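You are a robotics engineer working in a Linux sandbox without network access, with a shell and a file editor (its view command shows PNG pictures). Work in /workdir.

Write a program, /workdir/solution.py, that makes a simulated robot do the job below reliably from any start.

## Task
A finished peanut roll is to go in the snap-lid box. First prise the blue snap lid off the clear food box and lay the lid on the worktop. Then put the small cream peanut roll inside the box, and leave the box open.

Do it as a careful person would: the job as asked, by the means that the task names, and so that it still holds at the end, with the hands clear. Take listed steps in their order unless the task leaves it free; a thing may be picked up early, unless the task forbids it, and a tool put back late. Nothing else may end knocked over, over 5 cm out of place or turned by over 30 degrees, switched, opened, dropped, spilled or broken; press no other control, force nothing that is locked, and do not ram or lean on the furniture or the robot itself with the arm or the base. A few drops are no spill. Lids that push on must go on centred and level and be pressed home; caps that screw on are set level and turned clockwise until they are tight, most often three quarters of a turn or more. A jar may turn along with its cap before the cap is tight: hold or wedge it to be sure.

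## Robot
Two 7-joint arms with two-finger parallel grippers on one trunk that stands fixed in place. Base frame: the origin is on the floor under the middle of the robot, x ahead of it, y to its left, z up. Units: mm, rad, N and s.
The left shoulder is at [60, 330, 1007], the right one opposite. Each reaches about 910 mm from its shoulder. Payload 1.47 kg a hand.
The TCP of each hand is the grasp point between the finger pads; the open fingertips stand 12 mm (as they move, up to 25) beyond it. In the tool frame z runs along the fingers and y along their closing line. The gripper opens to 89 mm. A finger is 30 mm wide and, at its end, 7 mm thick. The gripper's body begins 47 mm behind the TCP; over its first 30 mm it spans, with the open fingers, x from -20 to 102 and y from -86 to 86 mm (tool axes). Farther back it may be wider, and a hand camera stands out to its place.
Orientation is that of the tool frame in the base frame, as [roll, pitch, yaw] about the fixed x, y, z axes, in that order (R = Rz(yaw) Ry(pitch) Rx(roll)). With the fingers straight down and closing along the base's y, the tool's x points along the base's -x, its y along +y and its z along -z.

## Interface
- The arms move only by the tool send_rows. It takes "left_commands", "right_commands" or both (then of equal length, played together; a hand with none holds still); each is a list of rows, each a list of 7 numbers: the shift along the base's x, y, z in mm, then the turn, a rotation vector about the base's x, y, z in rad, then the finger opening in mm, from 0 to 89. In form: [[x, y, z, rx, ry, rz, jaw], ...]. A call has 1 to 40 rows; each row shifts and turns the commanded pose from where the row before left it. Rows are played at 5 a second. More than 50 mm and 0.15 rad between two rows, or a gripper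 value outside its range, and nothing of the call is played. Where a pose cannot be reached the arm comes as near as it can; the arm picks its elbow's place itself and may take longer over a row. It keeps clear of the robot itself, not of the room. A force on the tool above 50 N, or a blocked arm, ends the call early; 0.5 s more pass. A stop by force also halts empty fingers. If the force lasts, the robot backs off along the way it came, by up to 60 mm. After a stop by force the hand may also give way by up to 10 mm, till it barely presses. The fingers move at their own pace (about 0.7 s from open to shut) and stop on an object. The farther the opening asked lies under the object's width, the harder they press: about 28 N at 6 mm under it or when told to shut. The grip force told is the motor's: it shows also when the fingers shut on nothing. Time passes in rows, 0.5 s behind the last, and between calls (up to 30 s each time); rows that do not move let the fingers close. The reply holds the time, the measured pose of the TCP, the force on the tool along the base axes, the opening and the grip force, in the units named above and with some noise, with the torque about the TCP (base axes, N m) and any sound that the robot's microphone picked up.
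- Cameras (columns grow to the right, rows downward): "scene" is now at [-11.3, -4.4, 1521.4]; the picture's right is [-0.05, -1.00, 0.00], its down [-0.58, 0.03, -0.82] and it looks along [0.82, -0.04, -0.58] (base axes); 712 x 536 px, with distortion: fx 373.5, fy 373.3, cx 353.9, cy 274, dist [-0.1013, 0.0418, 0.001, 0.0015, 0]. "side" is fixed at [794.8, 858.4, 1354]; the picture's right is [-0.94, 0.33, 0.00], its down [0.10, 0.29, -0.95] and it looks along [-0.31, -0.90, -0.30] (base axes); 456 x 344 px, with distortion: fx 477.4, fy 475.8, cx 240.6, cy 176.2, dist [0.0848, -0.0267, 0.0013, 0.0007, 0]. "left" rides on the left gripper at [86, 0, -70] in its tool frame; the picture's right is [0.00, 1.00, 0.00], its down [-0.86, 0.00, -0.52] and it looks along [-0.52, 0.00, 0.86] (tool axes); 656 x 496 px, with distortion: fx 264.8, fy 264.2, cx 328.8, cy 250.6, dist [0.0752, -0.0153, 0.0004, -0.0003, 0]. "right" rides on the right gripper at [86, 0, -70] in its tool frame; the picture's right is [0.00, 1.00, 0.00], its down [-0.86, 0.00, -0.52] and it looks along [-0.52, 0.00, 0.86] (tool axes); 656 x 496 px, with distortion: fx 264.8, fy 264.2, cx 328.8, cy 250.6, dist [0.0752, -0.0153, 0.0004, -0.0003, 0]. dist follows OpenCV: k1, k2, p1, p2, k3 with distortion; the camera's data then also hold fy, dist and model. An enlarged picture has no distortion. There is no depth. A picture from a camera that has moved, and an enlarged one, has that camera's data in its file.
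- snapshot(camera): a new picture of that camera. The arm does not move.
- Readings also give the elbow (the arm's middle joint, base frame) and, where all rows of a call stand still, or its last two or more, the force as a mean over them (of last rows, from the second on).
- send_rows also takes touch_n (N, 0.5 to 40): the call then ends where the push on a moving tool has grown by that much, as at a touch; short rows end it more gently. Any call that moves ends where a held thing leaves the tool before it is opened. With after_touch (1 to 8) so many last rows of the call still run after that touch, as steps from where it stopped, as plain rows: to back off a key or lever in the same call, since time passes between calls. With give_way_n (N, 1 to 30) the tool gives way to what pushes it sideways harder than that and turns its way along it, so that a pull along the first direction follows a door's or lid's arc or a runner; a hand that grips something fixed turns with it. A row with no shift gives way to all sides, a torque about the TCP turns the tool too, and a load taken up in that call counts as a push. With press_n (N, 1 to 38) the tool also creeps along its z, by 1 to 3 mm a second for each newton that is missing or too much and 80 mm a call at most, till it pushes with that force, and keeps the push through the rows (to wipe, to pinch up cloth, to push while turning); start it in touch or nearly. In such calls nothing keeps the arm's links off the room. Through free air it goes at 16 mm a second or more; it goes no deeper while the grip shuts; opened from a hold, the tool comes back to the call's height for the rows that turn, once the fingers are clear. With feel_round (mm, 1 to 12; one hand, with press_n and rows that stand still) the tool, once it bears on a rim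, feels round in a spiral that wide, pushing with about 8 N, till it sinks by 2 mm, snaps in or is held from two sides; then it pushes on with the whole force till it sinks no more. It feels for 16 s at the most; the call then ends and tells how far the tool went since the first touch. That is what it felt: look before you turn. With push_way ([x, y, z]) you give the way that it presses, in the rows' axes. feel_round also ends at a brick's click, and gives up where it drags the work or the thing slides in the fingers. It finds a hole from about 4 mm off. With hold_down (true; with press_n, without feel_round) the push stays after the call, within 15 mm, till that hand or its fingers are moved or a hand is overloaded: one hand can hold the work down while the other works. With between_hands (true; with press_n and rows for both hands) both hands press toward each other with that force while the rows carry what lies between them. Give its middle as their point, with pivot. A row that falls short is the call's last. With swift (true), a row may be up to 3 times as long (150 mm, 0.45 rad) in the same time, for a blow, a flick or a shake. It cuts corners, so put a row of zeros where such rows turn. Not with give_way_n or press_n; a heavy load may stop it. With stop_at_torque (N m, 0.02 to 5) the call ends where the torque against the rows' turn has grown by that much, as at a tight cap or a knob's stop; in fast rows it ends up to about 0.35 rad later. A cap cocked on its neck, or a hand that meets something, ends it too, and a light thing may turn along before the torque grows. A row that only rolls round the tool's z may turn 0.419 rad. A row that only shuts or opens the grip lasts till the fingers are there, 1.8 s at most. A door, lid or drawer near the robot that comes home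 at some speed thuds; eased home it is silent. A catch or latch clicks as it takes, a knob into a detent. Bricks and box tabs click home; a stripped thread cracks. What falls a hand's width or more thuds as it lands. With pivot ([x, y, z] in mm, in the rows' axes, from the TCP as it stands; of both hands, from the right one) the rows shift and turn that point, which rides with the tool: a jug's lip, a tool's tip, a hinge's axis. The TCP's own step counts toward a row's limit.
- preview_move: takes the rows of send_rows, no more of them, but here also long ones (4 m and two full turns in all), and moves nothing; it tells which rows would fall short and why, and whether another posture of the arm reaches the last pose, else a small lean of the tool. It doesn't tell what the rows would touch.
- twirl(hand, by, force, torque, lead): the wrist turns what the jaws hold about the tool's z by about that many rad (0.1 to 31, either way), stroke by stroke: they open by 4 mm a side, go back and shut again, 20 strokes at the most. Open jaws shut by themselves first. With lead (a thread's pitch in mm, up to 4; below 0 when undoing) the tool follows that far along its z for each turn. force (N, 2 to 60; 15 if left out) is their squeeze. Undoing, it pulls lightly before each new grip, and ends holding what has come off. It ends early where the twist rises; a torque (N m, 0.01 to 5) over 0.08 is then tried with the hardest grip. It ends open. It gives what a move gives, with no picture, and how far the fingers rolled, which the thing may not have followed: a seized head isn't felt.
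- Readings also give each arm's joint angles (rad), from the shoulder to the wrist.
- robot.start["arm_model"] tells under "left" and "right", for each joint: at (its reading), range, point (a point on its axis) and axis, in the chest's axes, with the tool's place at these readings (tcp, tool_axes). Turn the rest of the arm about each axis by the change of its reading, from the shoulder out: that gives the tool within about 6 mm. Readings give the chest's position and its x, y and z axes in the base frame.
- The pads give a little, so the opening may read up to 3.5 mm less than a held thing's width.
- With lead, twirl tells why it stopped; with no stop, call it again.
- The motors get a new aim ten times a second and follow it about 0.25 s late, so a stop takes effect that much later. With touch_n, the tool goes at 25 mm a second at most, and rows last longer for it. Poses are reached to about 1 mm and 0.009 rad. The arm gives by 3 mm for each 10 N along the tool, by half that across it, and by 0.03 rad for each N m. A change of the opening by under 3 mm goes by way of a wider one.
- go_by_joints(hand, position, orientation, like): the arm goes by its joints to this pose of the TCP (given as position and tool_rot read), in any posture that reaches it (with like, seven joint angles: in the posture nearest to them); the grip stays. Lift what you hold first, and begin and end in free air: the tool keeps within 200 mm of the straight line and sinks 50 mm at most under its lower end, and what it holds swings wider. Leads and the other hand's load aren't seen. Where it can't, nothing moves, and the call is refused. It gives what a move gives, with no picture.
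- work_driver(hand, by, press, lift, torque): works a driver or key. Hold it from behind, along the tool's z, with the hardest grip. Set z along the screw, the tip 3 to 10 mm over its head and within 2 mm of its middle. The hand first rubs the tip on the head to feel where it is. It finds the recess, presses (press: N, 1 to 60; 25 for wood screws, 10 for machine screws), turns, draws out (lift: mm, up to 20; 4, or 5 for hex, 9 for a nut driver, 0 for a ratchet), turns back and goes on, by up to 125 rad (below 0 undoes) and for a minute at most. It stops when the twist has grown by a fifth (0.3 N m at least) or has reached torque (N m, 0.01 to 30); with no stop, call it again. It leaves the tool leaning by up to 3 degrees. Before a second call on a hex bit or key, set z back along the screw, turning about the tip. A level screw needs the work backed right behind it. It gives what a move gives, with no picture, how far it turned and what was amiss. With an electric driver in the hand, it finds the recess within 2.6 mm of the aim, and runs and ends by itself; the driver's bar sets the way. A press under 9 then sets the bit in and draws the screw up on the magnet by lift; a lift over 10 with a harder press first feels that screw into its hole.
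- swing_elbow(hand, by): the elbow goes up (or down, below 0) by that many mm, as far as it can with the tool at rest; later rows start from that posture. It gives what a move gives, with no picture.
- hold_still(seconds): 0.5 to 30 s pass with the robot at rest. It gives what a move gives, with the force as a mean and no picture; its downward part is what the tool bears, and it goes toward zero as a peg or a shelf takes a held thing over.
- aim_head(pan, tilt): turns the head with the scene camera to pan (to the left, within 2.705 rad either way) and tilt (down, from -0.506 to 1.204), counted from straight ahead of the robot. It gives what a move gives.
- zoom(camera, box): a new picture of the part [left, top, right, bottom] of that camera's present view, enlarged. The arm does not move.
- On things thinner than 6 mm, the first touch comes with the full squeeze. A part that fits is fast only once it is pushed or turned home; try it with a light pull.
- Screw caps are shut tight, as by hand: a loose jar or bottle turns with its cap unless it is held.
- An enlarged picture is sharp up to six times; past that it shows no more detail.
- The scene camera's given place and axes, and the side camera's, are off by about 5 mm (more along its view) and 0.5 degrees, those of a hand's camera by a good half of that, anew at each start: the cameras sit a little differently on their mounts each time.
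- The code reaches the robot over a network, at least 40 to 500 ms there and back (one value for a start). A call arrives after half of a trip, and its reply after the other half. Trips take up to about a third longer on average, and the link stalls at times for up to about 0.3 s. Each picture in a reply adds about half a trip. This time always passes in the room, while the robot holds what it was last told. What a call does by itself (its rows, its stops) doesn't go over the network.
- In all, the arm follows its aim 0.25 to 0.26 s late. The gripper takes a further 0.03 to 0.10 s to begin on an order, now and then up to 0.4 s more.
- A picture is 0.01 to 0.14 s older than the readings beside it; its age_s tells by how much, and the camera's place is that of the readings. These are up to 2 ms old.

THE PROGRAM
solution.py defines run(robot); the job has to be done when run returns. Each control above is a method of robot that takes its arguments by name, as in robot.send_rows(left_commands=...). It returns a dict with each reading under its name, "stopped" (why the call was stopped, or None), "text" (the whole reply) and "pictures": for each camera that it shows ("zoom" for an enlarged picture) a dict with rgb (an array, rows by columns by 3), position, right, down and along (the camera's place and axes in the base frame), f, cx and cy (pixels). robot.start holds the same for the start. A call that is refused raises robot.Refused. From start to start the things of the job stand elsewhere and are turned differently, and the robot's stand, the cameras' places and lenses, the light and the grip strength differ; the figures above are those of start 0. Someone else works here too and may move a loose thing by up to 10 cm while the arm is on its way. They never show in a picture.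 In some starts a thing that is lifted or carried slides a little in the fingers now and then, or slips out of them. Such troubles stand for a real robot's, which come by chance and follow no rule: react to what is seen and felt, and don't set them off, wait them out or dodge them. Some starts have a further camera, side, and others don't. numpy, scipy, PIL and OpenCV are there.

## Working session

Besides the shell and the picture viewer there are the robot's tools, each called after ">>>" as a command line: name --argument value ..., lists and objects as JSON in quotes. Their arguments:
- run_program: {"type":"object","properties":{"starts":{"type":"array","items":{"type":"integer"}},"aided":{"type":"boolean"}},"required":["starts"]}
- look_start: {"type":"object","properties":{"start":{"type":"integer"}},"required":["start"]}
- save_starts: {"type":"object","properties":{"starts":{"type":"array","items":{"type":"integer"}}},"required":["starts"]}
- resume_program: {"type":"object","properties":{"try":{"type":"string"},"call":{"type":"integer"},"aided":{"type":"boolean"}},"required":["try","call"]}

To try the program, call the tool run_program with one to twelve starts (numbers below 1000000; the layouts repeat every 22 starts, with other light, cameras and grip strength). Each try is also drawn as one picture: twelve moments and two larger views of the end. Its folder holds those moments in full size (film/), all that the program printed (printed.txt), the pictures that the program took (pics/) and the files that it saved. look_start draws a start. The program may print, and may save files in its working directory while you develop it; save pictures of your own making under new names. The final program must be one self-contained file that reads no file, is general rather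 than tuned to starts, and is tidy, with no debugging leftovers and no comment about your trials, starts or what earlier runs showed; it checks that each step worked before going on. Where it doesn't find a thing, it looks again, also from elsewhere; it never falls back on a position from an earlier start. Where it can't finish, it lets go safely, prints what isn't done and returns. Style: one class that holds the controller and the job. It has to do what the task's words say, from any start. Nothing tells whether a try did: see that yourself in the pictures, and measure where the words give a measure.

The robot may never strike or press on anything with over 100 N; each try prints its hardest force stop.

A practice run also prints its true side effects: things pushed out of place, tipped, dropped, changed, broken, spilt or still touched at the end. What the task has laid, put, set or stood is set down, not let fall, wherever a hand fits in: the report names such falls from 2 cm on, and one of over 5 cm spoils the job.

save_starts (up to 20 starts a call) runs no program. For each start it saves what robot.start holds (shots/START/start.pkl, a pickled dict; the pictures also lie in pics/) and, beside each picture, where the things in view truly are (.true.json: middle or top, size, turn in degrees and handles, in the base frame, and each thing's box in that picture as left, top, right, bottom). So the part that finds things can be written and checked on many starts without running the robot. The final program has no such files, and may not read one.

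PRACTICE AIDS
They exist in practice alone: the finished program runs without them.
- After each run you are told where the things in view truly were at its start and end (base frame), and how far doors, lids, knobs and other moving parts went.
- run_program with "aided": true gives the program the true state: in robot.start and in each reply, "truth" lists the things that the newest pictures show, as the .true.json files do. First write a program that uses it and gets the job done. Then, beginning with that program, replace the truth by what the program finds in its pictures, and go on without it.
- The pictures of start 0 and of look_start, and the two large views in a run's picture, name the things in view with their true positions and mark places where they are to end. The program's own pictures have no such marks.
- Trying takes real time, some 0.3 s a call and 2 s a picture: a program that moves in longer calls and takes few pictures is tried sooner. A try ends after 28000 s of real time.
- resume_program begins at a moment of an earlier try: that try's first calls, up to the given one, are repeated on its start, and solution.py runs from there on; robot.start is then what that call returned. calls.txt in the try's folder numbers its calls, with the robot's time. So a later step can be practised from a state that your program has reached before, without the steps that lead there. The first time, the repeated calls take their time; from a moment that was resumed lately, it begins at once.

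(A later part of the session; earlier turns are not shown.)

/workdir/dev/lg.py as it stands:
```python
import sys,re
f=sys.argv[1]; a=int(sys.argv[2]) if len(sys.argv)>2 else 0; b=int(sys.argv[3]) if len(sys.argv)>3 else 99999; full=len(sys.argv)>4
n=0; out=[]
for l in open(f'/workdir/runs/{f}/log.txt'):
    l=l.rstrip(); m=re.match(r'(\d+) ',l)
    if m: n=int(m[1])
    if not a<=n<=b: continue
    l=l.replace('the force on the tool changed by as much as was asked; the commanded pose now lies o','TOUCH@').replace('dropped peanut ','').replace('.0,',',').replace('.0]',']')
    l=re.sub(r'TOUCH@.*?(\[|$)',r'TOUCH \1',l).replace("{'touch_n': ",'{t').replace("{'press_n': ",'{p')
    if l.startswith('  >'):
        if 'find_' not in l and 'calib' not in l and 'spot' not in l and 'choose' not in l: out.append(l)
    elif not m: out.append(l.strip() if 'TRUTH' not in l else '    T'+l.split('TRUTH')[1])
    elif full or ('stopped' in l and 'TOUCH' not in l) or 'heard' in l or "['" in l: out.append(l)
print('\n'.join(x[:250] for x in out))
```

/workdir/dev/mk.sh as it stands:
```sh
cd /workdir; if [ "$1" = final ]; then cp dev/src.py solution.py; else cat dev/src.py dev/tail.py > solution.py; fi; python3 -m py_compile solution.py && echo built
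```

```bash
cd /workdir; python3 dev/dist.py '037_*' | cut -c1-260; python3 - <<'E'
import glob,re
for f in sorted(glob.glob('runs/037_*/log.txt')):
    L=open(f).read().split('\n')
    z=[]
    for l in L:
        m=re.search(r'TRUTH (\d+) lid \[([^\]]*)\] (\S+) (\S+)',l)
        if m: z.append(f"{m.group(1)}:{m.group(2).split(', ')[2][:-2]}/{m.group(4)}")
    print(f[5:16],' '.join(z[-9:]))
E
python3 dev/lg.py 037_start4 118 200 | cut -c1-150 | grep -vE '^fit|snap' | head -70
```

```text
037_start0 {'carry_lid': 2} []
037_start1 {'carry_lid': 2} []
037_start2 {'carry_lid': 2} []
037_start3 {'carry_lid': 2} []
037_start3003 {} []
037_start4 {'hold_box': 2, 'prise': 2, 'carry_lid': 3} ["71:heard: snap']"]
037_start5 {'carry_lid': 2} []
037_start7 {'carry_lid': 2} []
037_start8 {'let_go': 1} []
037_start9 {'carry_lid': 2} ['34:food box moved 21 in carry_lid', '35:food box moved 111 in carry_lid', '36:food box moved 115 in carry_lid', '38:food box moved 21 in carry_lid', '41:food box moved 20 in carry_lid', '42:food box moved 207 in carry_lid', '44:fo
037_start0/ 102:949/10 103:949/9 104:949/9 105:894/10 106:892/9 107:896/9 108:894/9 109:892/9 110:888/0
037_start1/ 72:935/11 92:935/11 93:937/11 94:953/10 95:953/10 96:953/10 98:897/10 99:892/10 100:888/0
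037_start2/ 73:939/8 74:938/7 94:938/8 95:940/8 96:953/8 97:952/8 98:953/8 100:897/6 101:888/0
037_start3/ 98:953/14 99:953/13 100:953/13 101:952/13 102:897/13 103:893/12 104:898/11 105:893/11 106:888/0
037_start30 65:931/0 66:931/0 67:952/0 68:951/0 69:952/0 70:952/1 71:896/1 72:889/1 73:888/0
037_start4/ 174:940/11 175:941/10 176:952/11 177:952/11 178:952/11 179:953/11 180:897/7 181:891/6 182:888/0
037_start5/ 97:953/15 98:952/15 99:953/15 100:953/15 101:899/13 102:893/12 103:897/12 104:893/13 105:888/0
037_start7/ 94:939/7 95:940/7 96:950/7 97:950/8 98:951/8 99:950/8 100:894/4 101:889/1 102:888/0
037_start8/ 41:931/0 70:931/0 71:932/0 72:952/0 73:952/0 75:946/5 76:950/4 77:943/5 78:910/45
037_start9/ 116:931/0 117:932/1 118:952/1 119:952/0 120:952/1 121:952/0 122:895/0 123:888/0 124:888/0
< find_lid [599.9, -87.2, 0.5, 54, 0, 0]
edge 460
< pale_spots [[482, 244, 875.9], [657, 181, 875.9], [577, -119, 875.9], [649, -118, 875.9], [607, -119, 875.9], [573, -10, 875.9]]
  > measure_roll
< measure_roll None
  > measure_roll
< measure_roll [657.4, 182, -90]
< find_roll [657.4, 182, -90]
  > carry_lid
< find_lid [599.8, -88, 0, 54, 0, 0]
< lid_spot [599.8, -308, 0, 9.5, 0, 0]
    T 142 food box [602, -88, 900] 1.0 0
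    T 142 lid [602, -88, 931] 1.0 0
    T 143 lid [602, -88, 932] 0.0 0
    T 144 lid [603, -88, 952] 0.0 0
STAGED ('perch', (-14, -6, 0))
    T 145 lid [589, -94, 952] 0.0 0
    T 147 food box [603, -88, 900] 1.0 0
    T 147 lid [589, -94, 942] 0.0 5
    T 148 lid [590, -94, 948] 0.0 5
    T 149 food box [604, -88, 900] 1.0 0
    T 149 lid [591, -95, 943] 0.0 7
    T 150 lid [590, -94, 940] -1.0 10
< carry_lid None
< find_lid [589.1, -92.4, -0.5, 63, -8, 7]
edge 460
< pale_spots [[482, 244, 875.9], [657, 180, 875.9], [573, -9, 875.9], [637, -24, 875.9], [502, -55, 875.9], [693, 33, 875.9]]
  > measure_roll
< measure_roll None
  > measure_roll
< measure_roll [657.4, 181.6, -90]
< find_roll [657.4, 181.6, -90]
  > carry_lid
< find_lid [590.1, -94, -1, 63, -8, 7]
< lid_spot [586.4, -303.9, -1, 9.5, 0, 0]
    T 174 lid [591, -94, 940] -1.0 11
    T 175 lid [591, -95, 941] -2.0 10
    T 176 lid [591, -94, 952] -2.0 11
    T 177 lid [590, -205, 952] -3.0 11
    T 178 lid [588, -305, 952] -2.0 11
    T 179 lid [588, -305, 953] -2.0 11
    T 180 lid [589, -305, 897] -2.0 7
    T 181 lid [588, -305, 891] -1.0 6
    T 182 lid [588, -305, 888] -1.0 0
< carry_lid None
< find_lid [586.1, -304.1, -0.5, 10.5, 0, 0]
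edge 460
< find_box [602.1, -88.5, 1.5]
< pale_spots [[479, 242, 875.9], [657, 181, 875.9], [502, -58, 875.9], [694, 31, 875.9], [531, 14, 875.9], [817, -473, 875.9]]
  > measure_roll
< measure_roll None
  > measure_roll
< measure_roll [657.2, 181.6, -90]
< find_roll [657.2, 181.6, -90]
  > pick_roll
< choose_grasp (np.float64(3.604770797234873), 'left', 12, (180, 0, 0))
```

```bash
cd /workdir; python3 dev/lg.py 037_start4 60 76 1 | cut -c1-230 | grep -vE '^fit' | head -40; grep -c 'snap' runs/0[23]*/log.txt | grep -v ':0' | head -0; grep -l 'heard: snap' runs/02[4-9]*/log.txt runs/03*/log.txt
```

```text
61 send 96.9 r [470.2, -329.9, 1152.9] F[-0.17, -0.16, -0.26] w89.0/0.0
62 send 98.8 l [603.4, 154.5, 1151.8] F[0.7, -0.5, -0.1] w88.6/0.0
  > measure_roll
< measure_roll [657.4, 181.2, -90]
< find_roll [657.4, 181.2, -90]
  > carry_lid
65 send 101.2 l [591.6, 22.5, 1083.9] F[-0.8, -0.2, 0.3] w0.0/22.3 r [591.9, -193.4, 1082.4] F[-1, 0.7, 0.3] w0.0/22.6
66 send 102.6 l [590.9, 4.7, 992.9] F[-0.4, 0.1, -0.6] w0.0/22.7 r [591.9, -175, 991.3] F[-0.1, 0.4, 0.1] w0.0/22.9
< find_lid [599.1, -85.9, 0, 54, 0, 0]
< lid_spot [599.1, -305.9, 0, 9.5, 0, 0]
69 send 106.0 l [590.6, -4.5, 950.2] F[0.1, -0.3, -0.1] w0.0/22.1 r [592.3, -168.2, 949.4] F[0.5, 0.4, 0.7] w0.0/22.8 {t3}
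70 send 107.0 l [591.4, -4.1, 949] F[-1, -0.1, 0.1] w0.0/23.5 r [592.5, -168.3, 948.5] F[0.4, 0, -0.3] w0.0/23.0
71 send 109.5 l [592.1, -18.4, 951.7] F[-0.3, 0.3, -0.3] w0.0/22.1 r [592, -153.9, 951.8] F[-0.3, -0.3, -0.1] w0.0/22.3 {t2} stopped in row 10 (left hand): TOUCH ['heard: snap']
    T 71 lid [601, -86, 931] 0.0 0
72 send 111.1 l [593.2, -18.7, 952.6] F[-0.3, 5.7, -0.7] w0.0/22.1 r [592.7, -153.8, 952.3] F[-0.1, -5.8, -0.1] w0.0/22.3 {p6}
    T 72 food box [601, -86, 901] 0.0 0
    T 72 lid [602, -86, 931] 0.0 0
73 send 112.5 l [592.1, -9.4, 954.6] F[0.7, 0.5, -0.1] w0.0/22.5 r [591.9, -163.3, 954.4] F[-0.5, 0.2, 0.8] w0.0/22.6
    T 73 food box [600, -86, 900] 1.0 0
    T 73 lid [600, -86, 931] 0.0 0
74 send 113.4 l [592, -9.2, 1021.3] F[-0.6, -0.6, 1.2] w0.0/22.7 r [591.4, -163.9, 1021.5] F[0, 0.4, 0.2] w0.0/22.1
< carry_lid None
75 send 116.0 l [499.4, 300.1, 1153] F[-0.9, 0, 0.1] w88.9/0.1 r [499.8, -300, 1153.5] F[0.6, -0.1, -0.3] w88.7/0.0
runs/037_start4/log.txt
```

```bash
cd /workdir; sh dev/mk.sh final; diff dev/src_e.py dev/src.py | grep '^>' | cut -c3- | head -120
```

```text
built
# How a lid may lie that is perched on the rim or leans on the box: height, pitch and roll.
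ASKEW = [*itertools.product((55, 62), (-8, 0, 8), (-14, 0, 14)), (34, 0, -44), (34, 0, 44)]

        self.lid = None                 # (x, y, yaw, height of the skirt's lower edge, pitch, roll)
        """For each pose (x, y, yaw, height, pitch, roll), a feature's step at the silhouette."""
        axes = Rotation.from_euler('ZYX', poses[:, [2, 4, 5]], degrees=True).as_matrix()
        points = (np.array([ring[0] for ring in rings]) @ axes.swapaxes(1, 2)[:, None]
                  + poses[:, None, None, [0, 1, 3]])
        normal = np.exp(1j * (rings[0][1] + np.radians(poses[:, 2])[:, None]))
        flat, heights = points[..., 0] + 1j * points[..., 1], self.top + points[..., 2]
    def fit(self, views, key, rings, guess, spread, rests, yaws=range(-90, 90, 10)):
        """The pose near guess (x, y) whose silhouette fits best, and how well (0 to 1).

        rests lists values of (height, pitch, roll) to begin with; those that differ are fitted too.
        """
        poses = np.array([(x, y, yaw, *rest) for x, y, yaw, rest in itertools.product(
            guess[0] + shifts, guess[1] + shifts, yaws, rests)], float)
        steps = np.array(list(itertools.product(
            *[(-1, 0, 1)] * 3, *[(-2, 0, 2) if free else (0,) for free in np.ptp(rests, axis=0)])))
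        if abs(pose[2]) > 90:
            pose[2], pose[4:] = wrap(pose[2], 180), -pose[4:]
    def find_lid(self, views, rests):
        """The lid's pose from its blue silhouette, or None; rests are the ways it may lie level."""
        grid = level_grid(AREA_LOW, AREA_HIGH, 4, self.top + np.mean(rests, axis=0)[0] + 12)
        fits = [self.fit(views, 'blue', rings, AREA_LOW + 4 * centre[::-1], 48, rests)
        if fits and len(rests) > 1 and quality < 0.85:
            askew, better = self.fit(views, 'blue', rings, pose, 16, ASKEW,
                                     pose[2] + np.array([-6, 0, 6]))
            if better > quality + 0.04 and np.linalg.norm(askew[4:]) > 5:
                pose, quality = askew, better
            pose, quality = self.fit(views, 'veil', rings, self.box, spread, [(0, 0, 0)])
            lid = self.find_lid(views, [(SKIRT_ON_WORKTOP, 0, 0), (SKIRT_ON_BOX, 0, 0)])
            lid = self.find_lid([self.look(hand) for hand in hands], [self.lid[3:]])
            skirt = turn('y', lid[4]) @ turn('x', lid[5]) @ (0, SIDE[hand] * LID_SKIRT[1], 7)
            point = skirt + (0, SIDE[hand] * gap, self.top + lid[3] + up)
            spot = np.array([*centre[:2], self.box[2], SKIRT_ON_WORKTOP, 0, 0])
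        """Whether the hands are a lid's width apart and feel each other's push."""
        left, right = (self.reading[hand + '_wrist_force'] for hand in HANDS)
        return abs(self.heels()[1] - 2 * LID_SKIRT[1]) < 9 and math.dist(left, right) > 4
        return all(not self.bear(leg, step=9, rest=3) and self.lid_is_held() for leg in legs)
        """Lower the lid, while it is held, till something takes its weight.

        A change of the squeeze feels like a touch, so one above the worktop has to be met twice.
        """
        def height():
            return self.heels()[0][2] - (self.top + SKIRT_ON_WORKTOP + 7)

        touched_at = math.inf
        for lift in (0, 5, 5, 5, 5):
            self.bear(lift * UP, step=2, rest=4)
            if not self.lid_is_held():
                return
            if height() < 12 or not self.bear(-UP * (height() - 10), step=8, touch_n=4):
                self.bear(-UP * 16, step=2, touch_n=2)
            if height() < 5.5 or abs(height() - touched_at) < 3:
                return
            touched_at = height()
            if abs(self.lid[5]) > 25:
                raise RuntimeError('the lid leans on the box')
            self.latched = self.latched and not self.lid[4:].any()
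        if self.roll is None:
            self.take_stock(roll_too=True)
```

>>> run_program --starts '[4015,4016,4017,4019,4021,4024,4025,4026,4027,4028,4029,4030]'

```text
start 4015: the program ran to its end; ended at 245 s after 124 calls; force stops 0; side effects: none; picture: runs/038_start4015/film.png
truly, at the start (base frame, mm): food box middle [600.0, -53.0, 900.0], turned 0.0 degrees; frying cupboard worktop top [758.0, -330.0, 870.0], turned -90.0 degrees; dropped peanut roll middle [547.0, -154.0, 875.0], turned -90.0 degrees; lid middle [600.0, -53.0, 929.0], turned 0.0 degrees; kitchen scale tare button middle [512.0, 395.0, 929.0], slid to -0.0 (shut 0.0, open 2.0)
truly, at the end (base frame, mm): food box middle [602.0, -54.0, 900.0], turned 0.0 degrees; frying cupboard worktop top [758.0, -330.0, 870.0], turned -90.0 degrees; dropped peanut roll middle [601.0, -56.0, 879.0], turned -90.0 degrees; kitchen scale tare button middle [512.0, 395.0, 929.0], slid to -0.0 (shut 0.0, open 2.0); kitchen scale middle [598.0, 450.0, 919.0], turned -90.0 degrees; lid middle [602.0, -296.0, 888.0], turned 0.0 degrees
truly, parts that move: kitchen scale tare button slides from 0 (shut) to 2 (open) mm: -0 at the start, -0 to -0 on the way, -0 at the end; left frying cupboard door turns from 0 (shut) to 108 (open) degrees: 0 at the start, 0 to 0 on the way, 0 at the end; deep fryer heat dial turns from 270 (shut) to 0 (open) degrees: 270 at the start, 270 to 270 on the way, 270 at the end
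Done: the lid lies on the worktop and the roll is in the open box.

start 4016: the program ran to its end; ended at 214 s after 124 calls; force stops 0; side effects: none; picture: runs/038_start4016/film.png
truly, at the start (base frame, mm): food box middle [650.0, -134.0, 900.0], turned 0.0 degrees; frying cupboard worktop top [808.0, -230.0, 870.0], turned -90.0 degrees; dropped peanut roll middle [591.0, 41.0, 875.0], turned 58.0 degrees; lid middle [650.0, -134.0, 929.0], turned 0.0 degrees
truly, at the end (base frame, mm): food box middle [652.0, -134.0, 900.0], turned 0.0 degrees; frying cupboard worktop top [808.0, -230.0, 870.0], turned -90.0 degrees; dropped peanut roll middle [656.0, -137.0, 879.0], turned 93.0 degrees; kitchen scale tare button middle [562.0, 495.0, 929.0], slid to -0.0 (shut 0.0, open 2.0); lid middle [660.0, 166.0, 888.0], turned 1.0 degrees; kitchen scale middle [648.0, 550.0, 919.0], turned -90.0 degrees
truly, parts that move: kitchen scale tare button slides from 0 (shut) to 2 (open) mm: -0 at the start, -0 to -0 on the way, -0 at the end; deep fryer heat dial turns from 270 (shut) to 0 (open) degrees: 270 at the start, 270 to 270 on the way, 270 at the end; left frying cupboard door turns from 0 (shut) to 108 (open) degrees: 0 at the start, 0 to 0 on the way, 0 at the end
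Done: the lid lies on the worktop and the roll is in the open box.

start 4017: the program ran to its end; ended at 205 s after 132 calls; force stops 0; side effects: none; picture: runs/038_start4017/film.png
truly, at the start (base frame, mm): food box middle [600.0, -193.0, 900.0], turned 0.0 degrees; frying cupboard worktop top [758.0, -330.0, 870.0], turned -90.0 degrees; dropped peanut roll middle [671.0, -101.0, 875.0], turned 113.0 degrees; lid middle [600.0, -193.0, 929.0], turned 0.0 degrees; kitchen scale tare button middle [512.0, 395.0, 929.0], slid to -0.0 (shut 0.0, open 2.0)
truly, at the end (base frame, mm): food box middle [602.0, -194.0, 900.0], turned -1.0 degrees; frying cupboard worktop top [758.0, -330.0, 870.0], turned -90.0 degrees; dropped peanut roll middle [602.0, -194.0, 879.0], turned 88.0 degrees; kitchen scale tare button middle [512.0, 395.0, 929.0], slid to -0.0 (shut 0.0, open 2.0); kitchen scale middle [598.0, 450.0, 919.0], turned -90.0 degrees; lid middle [602.0, 37.0, 888.0], turned 0.0 degrees
truly, parts that move: kitchen scale tare button slides from 0 (shut) to 2 (open) mm: -0 at the start, -0 to -0 on the way, -0 at the end; left frying cupboard door turns from 0 (shut) to 108 (open) degrees: 0 at the start, 0 to 0 on the way, 0 at the end
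Done: the lid lies on the worktop and the roll is in the open box.

start 4019: the program ran to its end; ended at 190 s after 131 calls; force stops 0; side effects: none; picture: runs/038_start4019/film.png
truly, at the start (base frame, mm): food box middle [600.0, -143.0, 900.0], turned 0.0 degrees; frying cupboard worktop top [758.0, -330.0, 870.0], turned -90.0 degrees; dropped peanut roll middle [563.0, -244.0, 875.0], turned 144.0 degrees; lid middle [600.0, -143.0, 929.0], turned 0.0 degrees; kitchen scale tare button middle [512.0, 395.0, 929.0], slid to -0.0 (shut 0.0, open 2.0)
truly, at the end (base frame, mm): food box middle [602.0, -142.0, 900.0], turned 0.0 degrees; frying cupboard worktop top [758.0, -330.0, 870.0], turned -90.0 degrees; dropped peanut roll middle [599.0, -143.0, 879.0], turned 89.0 degrees; kitchen scale tare button middle [512.0, 395.0, 929.0], slid to -0.0 (shut 0.0, open 2.0); kitchen scale middle [598.0, 450.0, 919.0], turned -90.0 degrees; lid middle [603.0, 67.0, 888.0], turned 1.0 degrees; colander middle [850.0, -350.0, 932.0], turned 0.0 degrees; mint green bowl middle [598.0, 710.0, 944.0], turned 0.0 degrees
truly, parts that move: kitchen scale tare button slides from 0 (shut) to 2 (open) mm: -0 at the start, -0 to -0 on the way, -0 at the end; left frying cupboard door turns from 0 (shut) to 108 (open) degrees: 0 at the start, 0 to 0 on the way, 0 at the end
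Done: the lid lies on the worktop and the roll is in the open box.

start 4021: the program ran to its end; ended at 363 s after 229 calls; force stops 0; side effects: none; picture: runs/038_start4021/film.png
truly, at the start (base frame, mm): food box middle [527.0, -50.0, 900.0], turned 0.0 degrees; frying cupboard worktop top [758.0, -280.0, 870.0], turned -90.0 degrees; dropped peanut roll middle [507.0, 35.0, 875.0], turned -179.0 degrees; lid middle [527.0, -50.0, 929.0], turned 0.0 degrees; kitchen scale tare button middle [512.0, 445.0, 929.0], slid to -0.0 (shut 0.0, open 2.0)
truly, at the end (base frame, mm): food box middle [528.0, -49.0, 900.0], turned -1.0 degrees; frying cupboard worktop top [758.0, -280.0, 870.0], turned -90.0 degrees; dropped peanut roll middle [528.0, -47.0, 879.0], turned -91.0 degrees; kitchen scale tare button middle [512.0, 445.0, 929.0], slid to -0.0 (shut 0.0, open 2.0); kitchen scale middle [598.0, 500.0, 919.0], turned -90.0 degrees; lid middle [577.0, -279.0, 888.0], turned -2.0 degrees
truly, parts that move: kitchen scale tare button slides from 0 (shut) to 2 (open) mm: -0 at the start, -0 to -0 on the way, -0 at the end; left frying cupboard door turns from 0 (shut) to 108 (open) degrees: 0 at the start, 0 to 0 on the way, 0 at the end; deep fryer heat dial turns from 270 (shut) to 0 (open) degrees: 270 at the start, 270 to 270 on the way, 270 at the end
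Done: the lid lies on the worktop and the roll is in the open box.

start 4024: the program ran to its end; ended at 236 s after 138 calls; force stops 0; side effects: none; picture: runs/038_start4024/film.png
truly, at the start (base frame, mm): food box middle [553.0, -50.0, 900.0], turned 0.0 degrees; frying cupboard worktop top [758.0, -280.0, 870.0], turned -90.0 degrees; dropped peanut roll middle [730.0, 100.0, 875.0], turned -84.0 degrees; lid middle [553.0, -50.0, 929.0], turned 0.0 degrees; kitchen scale tare button middle [512.0, 445.0, 929.0], slid to -0.0 (shut 0.0, open 2.0)
truly, at the end (base frame, mm): food box middle [554.0, -52.0, 900.0], turned 0.0 degrees; frying cupboard worktop top [758.0, -280.0, 870.0], turned -90.0 degrees; dropped peanut roll middle [550.0, -54.0, 879.0], turned -90.0 degrees; kitchen scale tare button middle [512.0, 445.0, 929.0], slid to -0.0 (shut 0.0, open 2.0); kitchen scale middle [598.0, 500.0, 919.0], turned -90.0 degrees; lid middle [577.0, -284.0, 888.0], turned 0.0 degrees
truly, parts that move: kitchen scale tare button slides from 0 (shut) to 2 (open) mm: -0 at the start, -0 to -0 on the way, -0 at the end; left frying cupboard door turns from 0 (shut) to 108 (open) degrees: 0 at the start, 0 to 0 on the way, 0 at the end; deep fryer heat dial turns from 270 (shut) to 0 (open) degrees: 270 at the start, 270 to 270 on the way, 270 at the end
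Done: the lid lies on the worktop and the roll is in the open box.

start 4025: the program ran to its end; ended at 230 s after 128 calls; force stops 0; side effects: none; picture: runs/038_start4025/film.png
truly, at the start (base frame, mm): food box middle [600.0, -138.0, 900.0], turned 0.0 degrees; frying cupboard worktop top [758.0, -230.0, 870.0], turned -90.0 degrees; dropped peanut roll middle [708.0, 109.0, 875.0], turned 7.0 degrees; lid middle [600.0, -138.0, 929.0], turned 0.0 degrees
truly, at the end (base frame, mm): food box middle [601.0, -139.0, 900.0], turned -1.0 degrees; frying cupboard worktop top [758.0, -230.0, 870.0], turned -90.0 degrees; dropped peanut roll middle [612.0, -138.0, 879.0], turned -89.0 degrees; kitchen scale tare button middle [512.0, 495.0, 929.0], slid to -0.0 (shut 0.0, open 2.0); kitchen scale middle [598.0, 550.0, 919.0], turned -90.0 degrees; lid middle [569.0, -330.0, 888.0], turned -1.0 degrees; colander middle [850.0, -250.0, 932.0], turned 0.0 degrees
truly, parts that move: kitchen scale tare button slides from 0 (shut) to 2 (open) mm: -0 at the start, -0 to -0 on the way, -0 at the end; deep fryer heat dial turns from 270 (shut) to 0 (open) degrees: 270 at the start, 270 to 270 on the way, 270 at the end; left frying cupboard door turns from 0 (shut) to 108 (open) degrees: 0 at the start, 0 to 0 on the way, 0 at the end; right frying cupboard door turns from 0 (shut) to 108 (open) degrees: 0 at the start, 0 to 0 on the way, 0 at the end
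Done: the lid lies on the worktop and the roll is in the open box.

start 4026: the program ran to its end; ended at 222 s after 127 calls; force stops 0; side effects: none; picture: runs/038_start4026/film.png
truly, at the start (base frame, mm): food box middle [600.0, -177.0, 900.0], turned 0.0 degrees; frying cupboard worktop top [758.0, -280.0, 870.0], turned -90.0 degrees; dropped peanut roll middle [511.0, 70.0, 875.0], turned 111.0 degrees; lid middle [600.0, -177.0, 929.0], turned 0.0 degrees; kitchen scale tare button middle [512.0, 445.0, 929.0], slid to -0.0 (shut 0.0, open 2.0)
truly, at the end (base frame, mm): food box middle [601.0, -177.0, 900.0], turned 0.0 degrees; frying cupboard worktop top [758.0, -280.0, 870.0], turned -90.0 degrees; dropped peanut roll middle [609.0, -181.0, 879.0], turned 91.0 degrees; kitchen scale tare button middle [512.0, 445.0, 929.0], slid to -0.0 (shut 0.0, open 2.0); kitchen scale middle [598.0, 500.0, 919.0], turned -90.0 degrees; lid middle [664.0, 13.0, 888.0], turned 1.0 degrees; colander middle [850.0, -300.0, 932.0], turned 0.0 degrees
truly, parts that move: kitchen scale tare button slides from 0 (shut) to 2 (open) mm: -0 at the start, -0 to -0 on the way, -0 at the end; left frying cupboard door turns from 0 (shut) to 108 (open) degrees: 0 at the start, 0 to 0 on the way, 0 at the end; deep fryer heat dial turns from 270 (shut) to 0 (open) degrees: 270 at the start, 270 to 270 on the way, 270 at the end
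Done: the lid lies on the worktop and the roll is in the open box.

start 4027: the program ran to its end; ended at 199 s after 131 calls; force stops 0; side effects: none; picture: runs/038_start4027/film.png
truly, at the start (base frame, mm): food box middle [600.0, -51.0, 900.0], turned 0.0 degrees; frying cupboard worktop top [758.0, -230.0, 870.0], turned -90.0 degrees; dropped peanut roll middle [625.0, 198.0, 875.0], turned 150.0 degrees; lid middle [600.0, -51.0, 929.0], turned 0.0 degrees; kitchen scale tare button middle [512.0, 495.0, 929.0], slid to -0.0 (shut 0.0, open 2.0)
truly, at the end (base frame, mm): food box middle [601.0, -51.0, 900.0], turned 1.0 degrees; frying cupboard worktop top [758.0, -230.0, 870.0], turned -90.0 degrees; dropped peanut roll middle [598.0, -53.0, 879.0], turned 90.0 degrees; kitchen scale tare button middle [512.0, 495.0, 929.0], slid to -0.0 (shut 0.0, open 2.0); kitchen scale middle [598.0, 550.0, 919.0], turned -90.0 degrees; lid middle [602.0, -262.0, 888.0], turned 0.0 degrees; colander middle [850.0, -250.0, 932.0], turned 0.0 degrees
truly, parts that move: kitchen scale tare button slides from 0 (shut) to 2 (open) mm: -0 at the start, -0 to -0 on the way, -0 at the end; deep fryer heat dial turns from 270 (shut) to 0 (open) degrees: 270 at the start, 270 to 270 on the way, 270 at the end; left frying cupboard door turns from 0 (shut) to 108 (open) degrees: 0 at the start, 0 to 0 on the way, 0 at the end
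Done: the lid lies on the worktop and the roll is in the open box.

start 4028: the program ran to its end; ended at 245 s after 126 calls; force stops 0; side effects: none; picture: runs/038_start4028/film.png
truly, at the start (base frame, mm): food box middle [650.0, 47.0, 900.0], turned 0.0 degrees; frying cupboard worktop top [808.0, -230.0, 870.0], turned -90.0 degrees; dropped peanut roll middle [702.0, 324.0, 875.0], turned 2.0 degrees; kitchen scale tare button middle [562.0, 495.0, 929.0], slid to -0.0 (shut 0.0, open 2.0); lid middle [650.0, 47.0, 929.0], turned 0.0 degrees
truly, at the end (base frame, mm): food box middle [652.0, 46.0, 900.0], turned 1.0 degrees; frying cupboard worktop top [808.0, -230.0, 870.0], turned -90.0 degrees; dropped peanut roll middle [650.0, 41.0, 879.0], turned -88.0 degrees; lid middle [624.0, -135.0, 888.0], turned 0.0 degrees; deep fryer heat dial middle [641.0, -655.0, 960.0], turned to 270.0 degrees (shut 270.0, open 0.0); fryer basket middle [742.0, -590.0, 1023.0], turned -90.0 degrees
truly, parts that move: kitchen scale tare button slides from 0 (shut) to 2 (open) mm: -0 at the start, -0 to -0 on the way, -0 at the end; deep fryer heat dial turns from 270 (shut) to 0 (open) degrees: 270 at the start, 270 to 270 on the way, 270 at the end; left frying cupboard door turns from 0 (shut) to 108 (open) degrees: 0 at the start, 0 to 0 on the way, 0 at the end; top sink unit drawer slides from 0 (shut) to 475 (open) mm: 0 at the start, 0 to 0 on the way, 0 at the end
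Done: the lid lies on the worktop and the roll is in the open box.

start 4029: the program ran to its end; ended at 192 s after 125 calls; force stops 0; side effects: none; picture: runs/038_start4029/film.png
truly, at the start (base frame, mm): food box middle [600.0, -113.0, 900.0], turned 0.0 degrees; frying cupboard worktop top [758.0, -230.0, 870.0], turned -90.0 degrees; dropped peanut roll middle [506.0, 199.0, 875.0], turned -82.0 degrees; lid middle [600.0, -113.0, 929.0], turned 0.0 degrees; kitchen scale tare button middle [512.0, 495.0, 929.0], slid to -0.0 (shut 0.0, open 2.0)
truly, at the end (base frame, mm): food box middle [601.0, -113.0, 900.0], turned -1.0 degrees; frying cupboard worktop top [758.0, -230.0, 870.0], turned -90.0 degrees; dropped peanut roll middle [612.0, -113.0, 879.0], turned -90.0 degrees; kitchen scale tare button middle [512.0, 495.0, 929.0], slid to -0.0 (shut 0.0, open 2.0); lid middle [589.0, -294.0, 888.0], turned -1.0 degrees; kitchen scale middle [598.0, 550.0, 919.0], turned -90.0 degrees; colander middle [850.0, -250.0, 932.0], turned 0.0 degrees
truly, parts that move: kitchen scale tare button slides from 0 (shut) to 2 (open) mm: -0 at the start, -0 to -0 on the way, -0 at the end; deep fryer heat dial turns from 270 (shut) to 0 (open) degrees: 270 at the start, 270 to 270 on the way, 270 at the end; left frying cupboard door turns from 0 (shut) to 108 (open) degrees: 0 at the start, 0 to 0 on the way, 0 at the end
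Done: the lid lies on the worktop and the roll is in the open box.

start 4030: the program ran to its end; ended at 195 s after 127 calls; force stops 0; side effects: none; picture: runs/038_start4030/film.png
truly, at the start (base frame, mm): food box middle [600.0, -85.0, 900.0], turned 0.0 degrees; frying cupboard worktop top [758.0, -280.0, 870.0], turned -90.0 degrees; dropped peanut roll middle [658.0, 183.0, 875.0], turned -89.0 degrees; lid middle [600.0, -85.0, 929.0], turned 0.0 degrees; kitchen scale tare button middle [512.0, 445.0, 929.0], slid to -0.0 (shut 0.0, open 2.0)
truly, at the end (base frame, mm): food box middle [601.0, -85.0, 900.0], turned 0.0 degrees; frying cupboard worktop top [758.0, -280.0, 870.0], turned -90.0 degrees; dropped peanut roll middle [608.0, -85.0, 879.0], turned -91.0 degrees; kitchen scale tare button middle [512.0, 445.0, 929.0], slid to -0.0 (shut 0.0, open 2.0); kitchen scale middle [598.0, 500.0, 919.0], turned -90.0 degrees; lid middle [582.0, -285.0, 888.0], turned 0.0 degrees; colander middle [850.0, -300.0, 932.0], turned 0.0 degrees
truly, parts that move: kitchen scale tare button slides from 0 (shut) to 2 (open) mm: -0 at the start, -0 to -0 on the way, -0 at the end; deep fryer heat dial turns from 270 (shut) to 0 (open) degrees: 270 at the start, 270 to 270 on the way, 270 at the end; left frying cupboard door turns from 0 (shut) to 108 (open) degrees: 0 at the start, 0 to 0 on the way, 0 at the end
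Done: the lid lies on the worktop and the roll is in the open box.
```

View /workdir/runs/038_start4021/film.png

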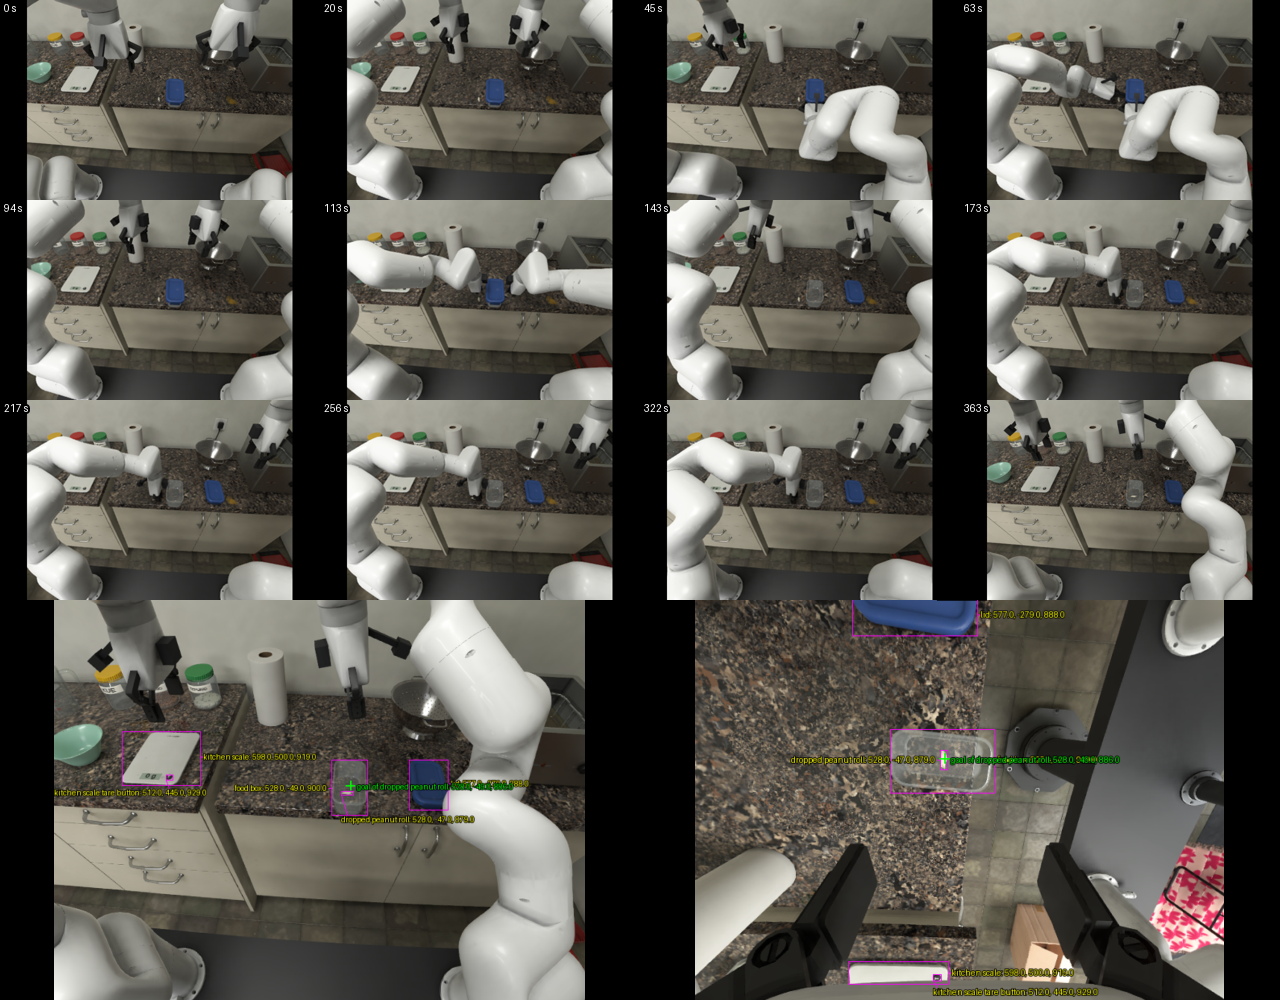

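```bash
cd /workdir; cp solution.py dev/final_038.py; awk '{printf "%s ", substr($4,1,2)} $4=="go_by_joints"{printf "[%s@%s]\n",$1,$2}' runs/038_start4021/calls.txt; echo; cat runs/038_start4021/printed.txt
```

```text
se go [2@7.1]
go [3@12.9]
se sn sn se sn sn se sn sn se go [14@32.5]
se sn se se sn se se se go [23@49.6]
se se sn se se se se se se se se se se se se se se se go [42@77.9]
se se se go [46@87.2]
se sn sn se sn sn se sn sn se se sn zo se se sn sn se se se se se se se se se se se se se se sn sn se sn sn se sn sn se se sn zo se se se sn zo se sn zo se se se se se se se se se se se se se se se se se se ho ho ho ho ho se se ho ho ho ho ho se se ho ho ho ho ho se se se se se se se se ho ho ho ho ho se se ho ho ho ho ho se se ho ho ho ho ho se se ho ho ho ho ho se se ho ho ho ho ho se se se sn sn se sn sn se sn sn se se sn zo se se se sn zo se sn zo se se se se se se se se se se sn sn se se se se se se se sn sn se sn sn se sn sn se se sn zo 
Done: the lid lies on the worktop and the roll is in the open box.
```

>>> run_program --starts '[4031,4032,4033,4034,4035,4036,4040,4042,4044,4045]'

```text
start 4031: the program ran to its end; ended at 199 s after 127 calls; force stops 0; side effects: none; picture: runs/039_start4031/film.png
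truly, at the start (base frame, mm): food box middle [600.0, -171.0, 900.0], turned 0.0 degrees; frying cupboard worktop top [758.0, -330.0, 870.0], turned -90.0 degrees; dropped peanut roll middle [657.0, 137.0, 875.0], turned -65.0 degrees; lid middle [600.0, -171.0, 929.0], turned 0.0 degrees
truly, at the end (base frame, mm): food box middle [603.0, -173.0, 900.0], turned 1.0 degrees; frying cupboard worktop top [758.0, -330.0, 870.0], turned -90.0 degrees; dropped peanut roll middle [609.0, -181.0, 879.0], turned -89.0 degrees; kitchen scale tare button middle [512.0, 395.0, 929.0], slid to -0.0 (shut 0.0, open 2.0); kitchen scale middle [598.0, 450.0, 919.0], turned -90.0 degrees; lid middle [601.0, 7.0, 888.0], turned 2.0 degrees
truly, parts that move: kitchen scale tare button slides from 0 (shut) to 2 (open) mm: -0 at the start, -0 to -0 on the way, -0 at the end; left frying cupboard door turns from 0 (shut) to 108 (open) degrees: 0 at the start, 0 to 0 on the way, 0 at the end
Done: the lid lies on the worktop and the roll is in the open box.

start 4032: the program ran to its end; ended at 253 s after 124 calls; force stops 0; side effects: none; picture: runs/039_start4032/film.png
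truly, at the start (base frame, mm): food box middle [600.0, -178.0, 900.0], turned 0.0 degrees; frying cupboard worktop top [758.0, -230.0, 870.0], turned -90.0 degrees; dropped peanut roll middle [602.0, -3.0, 875.0], turned 55.0 degrees; lid middle [600.0, -178.0, 929.0], turned 0.0 degrees
truly, at the end (base frame, mm): food box middle [601.0, -178.0, 900.0], turned -1.0 degrees; frying cupboard worktop top [758.0, -230.0, 870.0], turned -90.0 degrees; dropped peanut roll middle [611.0, -185.0, 879.0], turned 91.0 degrees; kitchen scale tare button middle [512.0, 495.0, 929.0], slid to -0.0 (shut 0.0, open 2.0); lid middle [578.0, 152.0, 888.0], turned 1.0 degrees; kitchen scale middle [598.0, 550.0, 919.0], turned -90.0 degrees; colander middle [850.0, -250.0, 932.0], turned 0.0 degrees
truly, parts that move: kitchen scale tare button slides from 0 (shut) to 2 (open) mm: -0 at the start, -0 to -0 on the way, -0 at the end; deep fryer heat dial turns from 270 (shut) to 0 (open) degrees: 270 at the start, 270 to 270 on the way, 270 at the end; left frying cupboard door turns from 0 (shut) to 108 (open) degrees: 0 at the start, 0 to 0 on the way, 0 at the end
Done: the lid lies on the worktop and the roll is in the open box.

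start 4033: the program ran to its end; ended at 223 s after 129 calls; force stops 0; side effects: none; picture: runs/039_start4033/film.png
truly, at the start (base frame, mm): food box middle [594.0, 0.0, 900.0], turned 0.0 degrees; frying cupboard worktop top [808.0, -230.0, 870.0], turned -90.0 degrees; dropped peanut roll middle [594.0, 327.0, 875.0], turned 104.0 degrees; lid middle [594.0, 0.0, 929.0], turned 0.0 degrees
truly, at the end (base frame, mm): food box middle [595.0, -2.0, 900.0], turned 0.0 degrees; frying cupboard worktop top [808.0, -230.0, 870.0], turned -90.0 degrees; dropped peanut roll middle [595.0, -7.0, 879.0], turned 90.0 degrees; kitchen scale tare button middle [562.0, 495.0, 929.0], slid to -0.0 (shut 0.0, open 2.0); lid middle [626.0, -234.0, 888.0], turned -1.0 degrees; kitchen scale middle [648.0, 550.0, 919.0], turned -90.0 degrees
truly, parts that move: kitchen scale tare button slides from 0 (shut) to 2 (open) mm: -0 at the start, -0 to -0 on the way, -0 at the end; deep fryer heat dial turns from 270 (shut) to 0 (open) degrees: 270 at the start, 270 to 270 on the way, 270 at the end; left frying cupboard door turns from 0 (shut) to 108 (open) degrees: 0 at the start, 0 to 0 on the way, 0 at the end; top sink unit drawer slides from 0 (shut) to 475 (open) mm: 0 at the start, 0 to 0 on the way, 0 at the end
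Done: the lid lies on the worktop and the roll is in the open box.

start 4034: the program ran to its end; ended at 220 s after 129 calls; force stops 0; side effects: none; picture: runs/039_start4034/film.png
truly, at the start (base frame, mm): food box middle [592.0, -50.0, 900.0], turned 0.0 degrees; frying cupboard worktop top [808.0, -280.0, 870.0], turned -90.0 degrees; dropped peanut roll middle [553.0, 290.0, 875.0], turned -99.0 degrees; lid middle [592.0, -50.0, 929.0], turned 0.0 degrees; kitchen scale tare button middle [562.0, 445.0, 929.0], slid to -0.0 (shut 0.0, open 2.0)
truly, at the end (base frame, mm): food box middle [594.0, -51.0, 900.0], turned 0.0 degrees; frying cupboard worktop top [808.0, -280.0, 870.0], turned -90.0 degrees; dropped peanut roll middle [593.0, -52.0, 879.0], turned -89.0 degrees; kitchen scale tare button middle [562.0, 445.0, 929.0], slid to -0.0 (shut 0.0, open 2.0); lid middle [633.0, 130.0, 888.0], turned 1.0 degrees; kitchen scale middle [648.0, 500.0, 919.0], turned -90.0 degrees
truly, parts that move: kitchen scale tare button slides from 0 (shut) to 2 (open) mm: -0 at the start, -0 to -0 on the way, -0 at the end; left frying cupboard door turns from 0 (shut) to 108 (open) degrees: 0 at the start, 0 to 0 on the way, 0 at the end; deep fryer heat dial turns from 270 (shut) to 0 (open) degrees: 270 at the start, 270 to 270 on the way, 270 at the end; top sink unit drawer slides from 0 (shut) to 475 (open) mm: 0 at the start, 0 to 0 on the way, 0 at the end
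Done: the lid lies on the worktop and the roll is in the open box.

start 4035: the program ran to its end; ended at 207 s after 132 calls; force stops 0; side effects: none; picture: runs/039_start4035/film.png
truly, at the start (base frame, mm): food box middle [600.0, -134.0, 900.0], turned 0.0 degrees; frying cupboard worktop top [758.0, -230.0, 870.0], turned -90.0 degrees; dropped peanut roll middle [546.0, 146.0, 875.0], turned -54.0 degrees; lid middle [600.0, -134.0, 929.0], turned 0.0 degrees
truly, at the end (base frame, mm): food box middle [601.0, -134.0, 900.0], turned 0.0 degrees; frying cupboard worktop top [758.0, -230.0, 870.0], turned -90.0 degrees; dropped peanut roll middle [613.0, -133.0, 879.0], turned -89.0 degrees; kitchen scale tare button middle [512.0, 495.0, 929.0], slid to -0.0 (shut 0.0, open 2.0); kitchen scale middle [598.0, 550.0, 919.0], turned -90.0 degrees; lid middle [696.0, 88.0, 888.0], turned 1.0 degrees; colander middle [850.0, -250.0, 932.0], turned 0.0 degrees
truly, parts that move: kitchen scale tare button slides from 0 (shut) to 2 (open) mm: -0 at the start, -0 to -0 on the way, -0 at the end; deep fryer heat dial turns from 270 (shut) to 0 (open) degrees: 270 at the start, 270 to 270 on the way, 270 at the end; left frying cupboard door turns from 0 (shut) to 108 (open) degrees: 0 at the start, 0 to 0 on the way, 0 at the end
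Done: the lid lies on the worktop and the roll is in the open box.

start 4036: the program ran to its end; ended at 210 s after 128 calls; force stops 0; side effects: none; picture: runs/039_start4036/film.png
truly, at the start (base frame, mm): food box middle [600.0, -110.0, 900.0], turned 0.0 degrees; frying cupboard worktop top [758.0, -280.0, 870.0], turned -90.0 degrees; dropped peanut roll middle [480.0, 167.0, 875.0], turned 81.0 degrees; lid middle [600.0, -110.0, 929.0], turned 0.0 degrees
truly, at the end (base frame, mm): food box middle [601.0, -108.0, 900.0], turned 0.0 degrees; frying cupboard worktop top [758.0, -280.0, 870.0], turned -90.0 degrees; dropped peanut roll middle [608.0, -106.0, 879.0], turned 90.0 degrees; kitchen scale tare button middle [512.0, 445.0, 929.0], slid to -0.0 (shut 0.0, open 2.0); kitchen scale middle [598.0, 500.0, 919.0], turned -90.0 degrees; lid middle [602.0, -308.0, 888.0], turned -1.0 degrees
truly, parts that move: kitchen scale tare button slides from 0 (shut) to 2 (open) mm: -0 at the start, -0 to -0 on the way, -0 at the end; left frying cupboard door turns from 0 (shut) to 108 (open) degrees: 0 at the start, 0 to 0 on the way, 0 at the end; deep fryer heat dial turns from 270 (shut) to 0 (open) degrees: 270 at the start, 270 to 270 on the way, 270 at the end
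Done: the lid lies on the worktop and the roll is in the open box.

start 4040: the program ran to its end; ended at 239 s after 124 calls; force stops 0; side effects: none; picture: runs/039_start4040/film.png
truly, at the start (base frame, mm): food box middle [600.0, -82.0, 900.0], turned 0.0 degrees; frying cupboard worktop top [758.0, -230.0, 870.0], turned -90.0 degrees; dropped peanut roll middle [649.0, 153.0, 875.0], turned 21.0 degrees; lid middle [600.0, -82.0, 929.0], turned 0.0 degrees
truly, at the end (base frame, mm): food box middle [602.0, -85.0, 900.0], turned 0.0 degrees; frying cupboard worktop top [758.0, -230.0, 870.0], turned -90.0 degrees; dropped peanut roll middle [609.0, -85.0, 879.0], turned 91.0 degrees; kitchen scale tare button middle [512.0, 495.0, 929.0], slid to -0.0 (shut 0.0, open 2.0); lid middle [606.0, -266.0, 888.0], turned 0.0 degrees; kitchen scale middle [598.0, 550.0, 919.0], turned -90.0 degrees; colander middle [850.0, -250.0, 932.0], turned 0.0 degrees
truly, parts that move: kitchen scale tare button slides from 0 (shut) to 2 (open) mm: -0 at the start, -0 to -0 on the way, -0 at the end; deep fryer heat dial turns from 270 (shut) to 0 (open) degrees: 270 at the start, 270 to 270 on the way, 270 at the end; left frying cupboard door turns from 0 (shut) to 108 (open) degrees: 0 at the start, 0 to 0 on the way, 0 at the end
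Done: the lid lies on the worktop and the roll is in the open box.

start 4042: the program ran to its end; ended at 203 s after 128 calls; force stops 0; side effects: none; picture: runs/039_start4042/film.png
truly, at the start (base frame, mm): food box middle [556.0, -50.0, 900.0], turned 0.0 degrees; frying cupboard worktop top [758.0, -280.0, 870.0], turned -90.0 degrees; dropped peanut roll middle [726.0, 104.0, 875.0], turned -169.0 degrees; lid middle [556.0, -50.0, 929.0], turned 0.0 degrees
truly, at the end (base frame, mm): food box middle [557.0, -48.0, 900.0], turned -1.0 degrees; frying cupboard worktop top [758.0, -280.0, 870.0], turned -90.0 degrees; dropped peanut roll middle [557.0, -50.0, 879.0], turned -91.0 degrees; kitchen scale tare button middle [512.0, 445.0, 929.0], slid to -0.0 (shut 0.0, open 2.0); kitchen scale middle [598.0, 500.0, 919.0], turned -90.0 degrees; lid middle [585.0, -279.0, 888.0], turned -2.0 degrees
truly, parts that move: kitchen scale tare button slides from 0 (shut) to 2 (open) mm: -0 at the start, -0 to -0 on the way, -0 at the end; left frying cupboard door turns from 0 (shut) to 108 (open) degrees: 0 at the start, 0 to 0 on the way, 0 at the end; deep fryer heat dial turns from 270 (shut) to 0 (open) degrees: 270 at the start, 270 to 270 on the way, 270 at the end
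Done: the lid lies on the worktop and the roll is in the open box.

start 4044: the program ran to its end; ended at 240 s after 126 calls; force stops 0; side effects: none; picture: runs/039_start4044/film.png
truly, at the start (base frame, mm): food box middle [600.0, -153.0, 900.0], turned 0.0 degrees; frying cupboard worktop top [758.0, -230.0, 870.0], turned -90.0 degrees; dropped peanut roll middle [613.0, 72.0, 875.0], turned -162.0 degrees; lid middle [600.0, -153.0, 929.0], turned 0.0 degrees
truly, at the end (base frame, mm): food box middle [601.0, -154.0, 900.0], turned 0.0 degrees; frying cupboard worktop top [758.0, -230.0, 870.0], turned -90.0 degrees; dropped peanut roll middle [610.0, -157.0, 879.0], turned -89.0 degrees; kitchen scale tare button middle [512.0, 495.0, 929.0], slid to -0.0 (shut 0.0, open 2.0); lid middle [606.0, 226.0, 888.0], turned 2.0 degrees; kitchen scale middle [598.0, 550.0, 919.0], turned -90.0 degrees; colander middle [850.0, -250.0, 932.0], turned 0.0 degrees
truly, parts that move: kitchen scale tare button slides from 0 (shut) to 2 (open) mm: -0 at the start, -0 to -0 on the way, -0 at the end; deep fryer heat dial turns from 270 (shut) to 0 (open) degrees: 270 at the start, 270 to 270 on the way, 270 at the end; left frying cupboard door turns from 0 (shut) to 108 (open) degrees: 0 at the start, 0 to 0 on the way, 0 at the end; top sink unit drawer slides from 0 (shut) to 475 (open) mm: 0 at the start, 0 to 0 on the way, 0 at the end
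Done: the lid lies on the worktop and the roll is in the open box.

start 4045: the program ran to its end; ended at 265 s after 135 calls; force stops 0; side effects: none; picture: runs/039_start4045/film.png
truly, at the start (base frame, mm): food box middle [650.0, -183.0, 900.0], turned 0.0 degrees; frying cupboard worktop top [808.0, -280.0, 870.0], turned -90.0 degrees; dropped peanut roll middle [695.0, 90.0, 875.0], turned 88.0 degrees
truly, at the end (base frame, mm): food box middle [652.0, -183.0, 900.0], turned 0.0 degrees; frying cupboard worktop top [808.0, -280.0, 870.0], turned -90.0 degrees; dropped peanut roll middle [658.0, -189.0, 879.0], turned 95.0 degrees; kitchen scale tare button middle [562.0, 445.0, 929.0], slid to -0.0 (shut 0.0, open 2.0); lid middle [625.0, 210.0, 888.0], turned 1.0 degrees; kitchen scale middle [648.0, 500.0, 919.0], turned -90.0 degrees
truly, parts that move: kitchen scale tare button slides from 0 (shut) to 2 (open) mm: -0 at the start, -0 to -0 on the way, -0 at the end; left frying cupboard door turns from 0 (shut) to 108 (open) degrees: 0 at the start, 0 to 0 on the way, 0 at the end; deep fryer heat dial turns from 270 (shut) to 0 (open) degrees: 270 at the start, 270 to 270 on the way, 270 at the end; top sink unit drawer slides from 0 (shut) to 475 (open) mm: 0 at the start, 0 to 0 on the way, 0 at the end
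Done: the lid lies on the worktop and the roll is in the open box.
```

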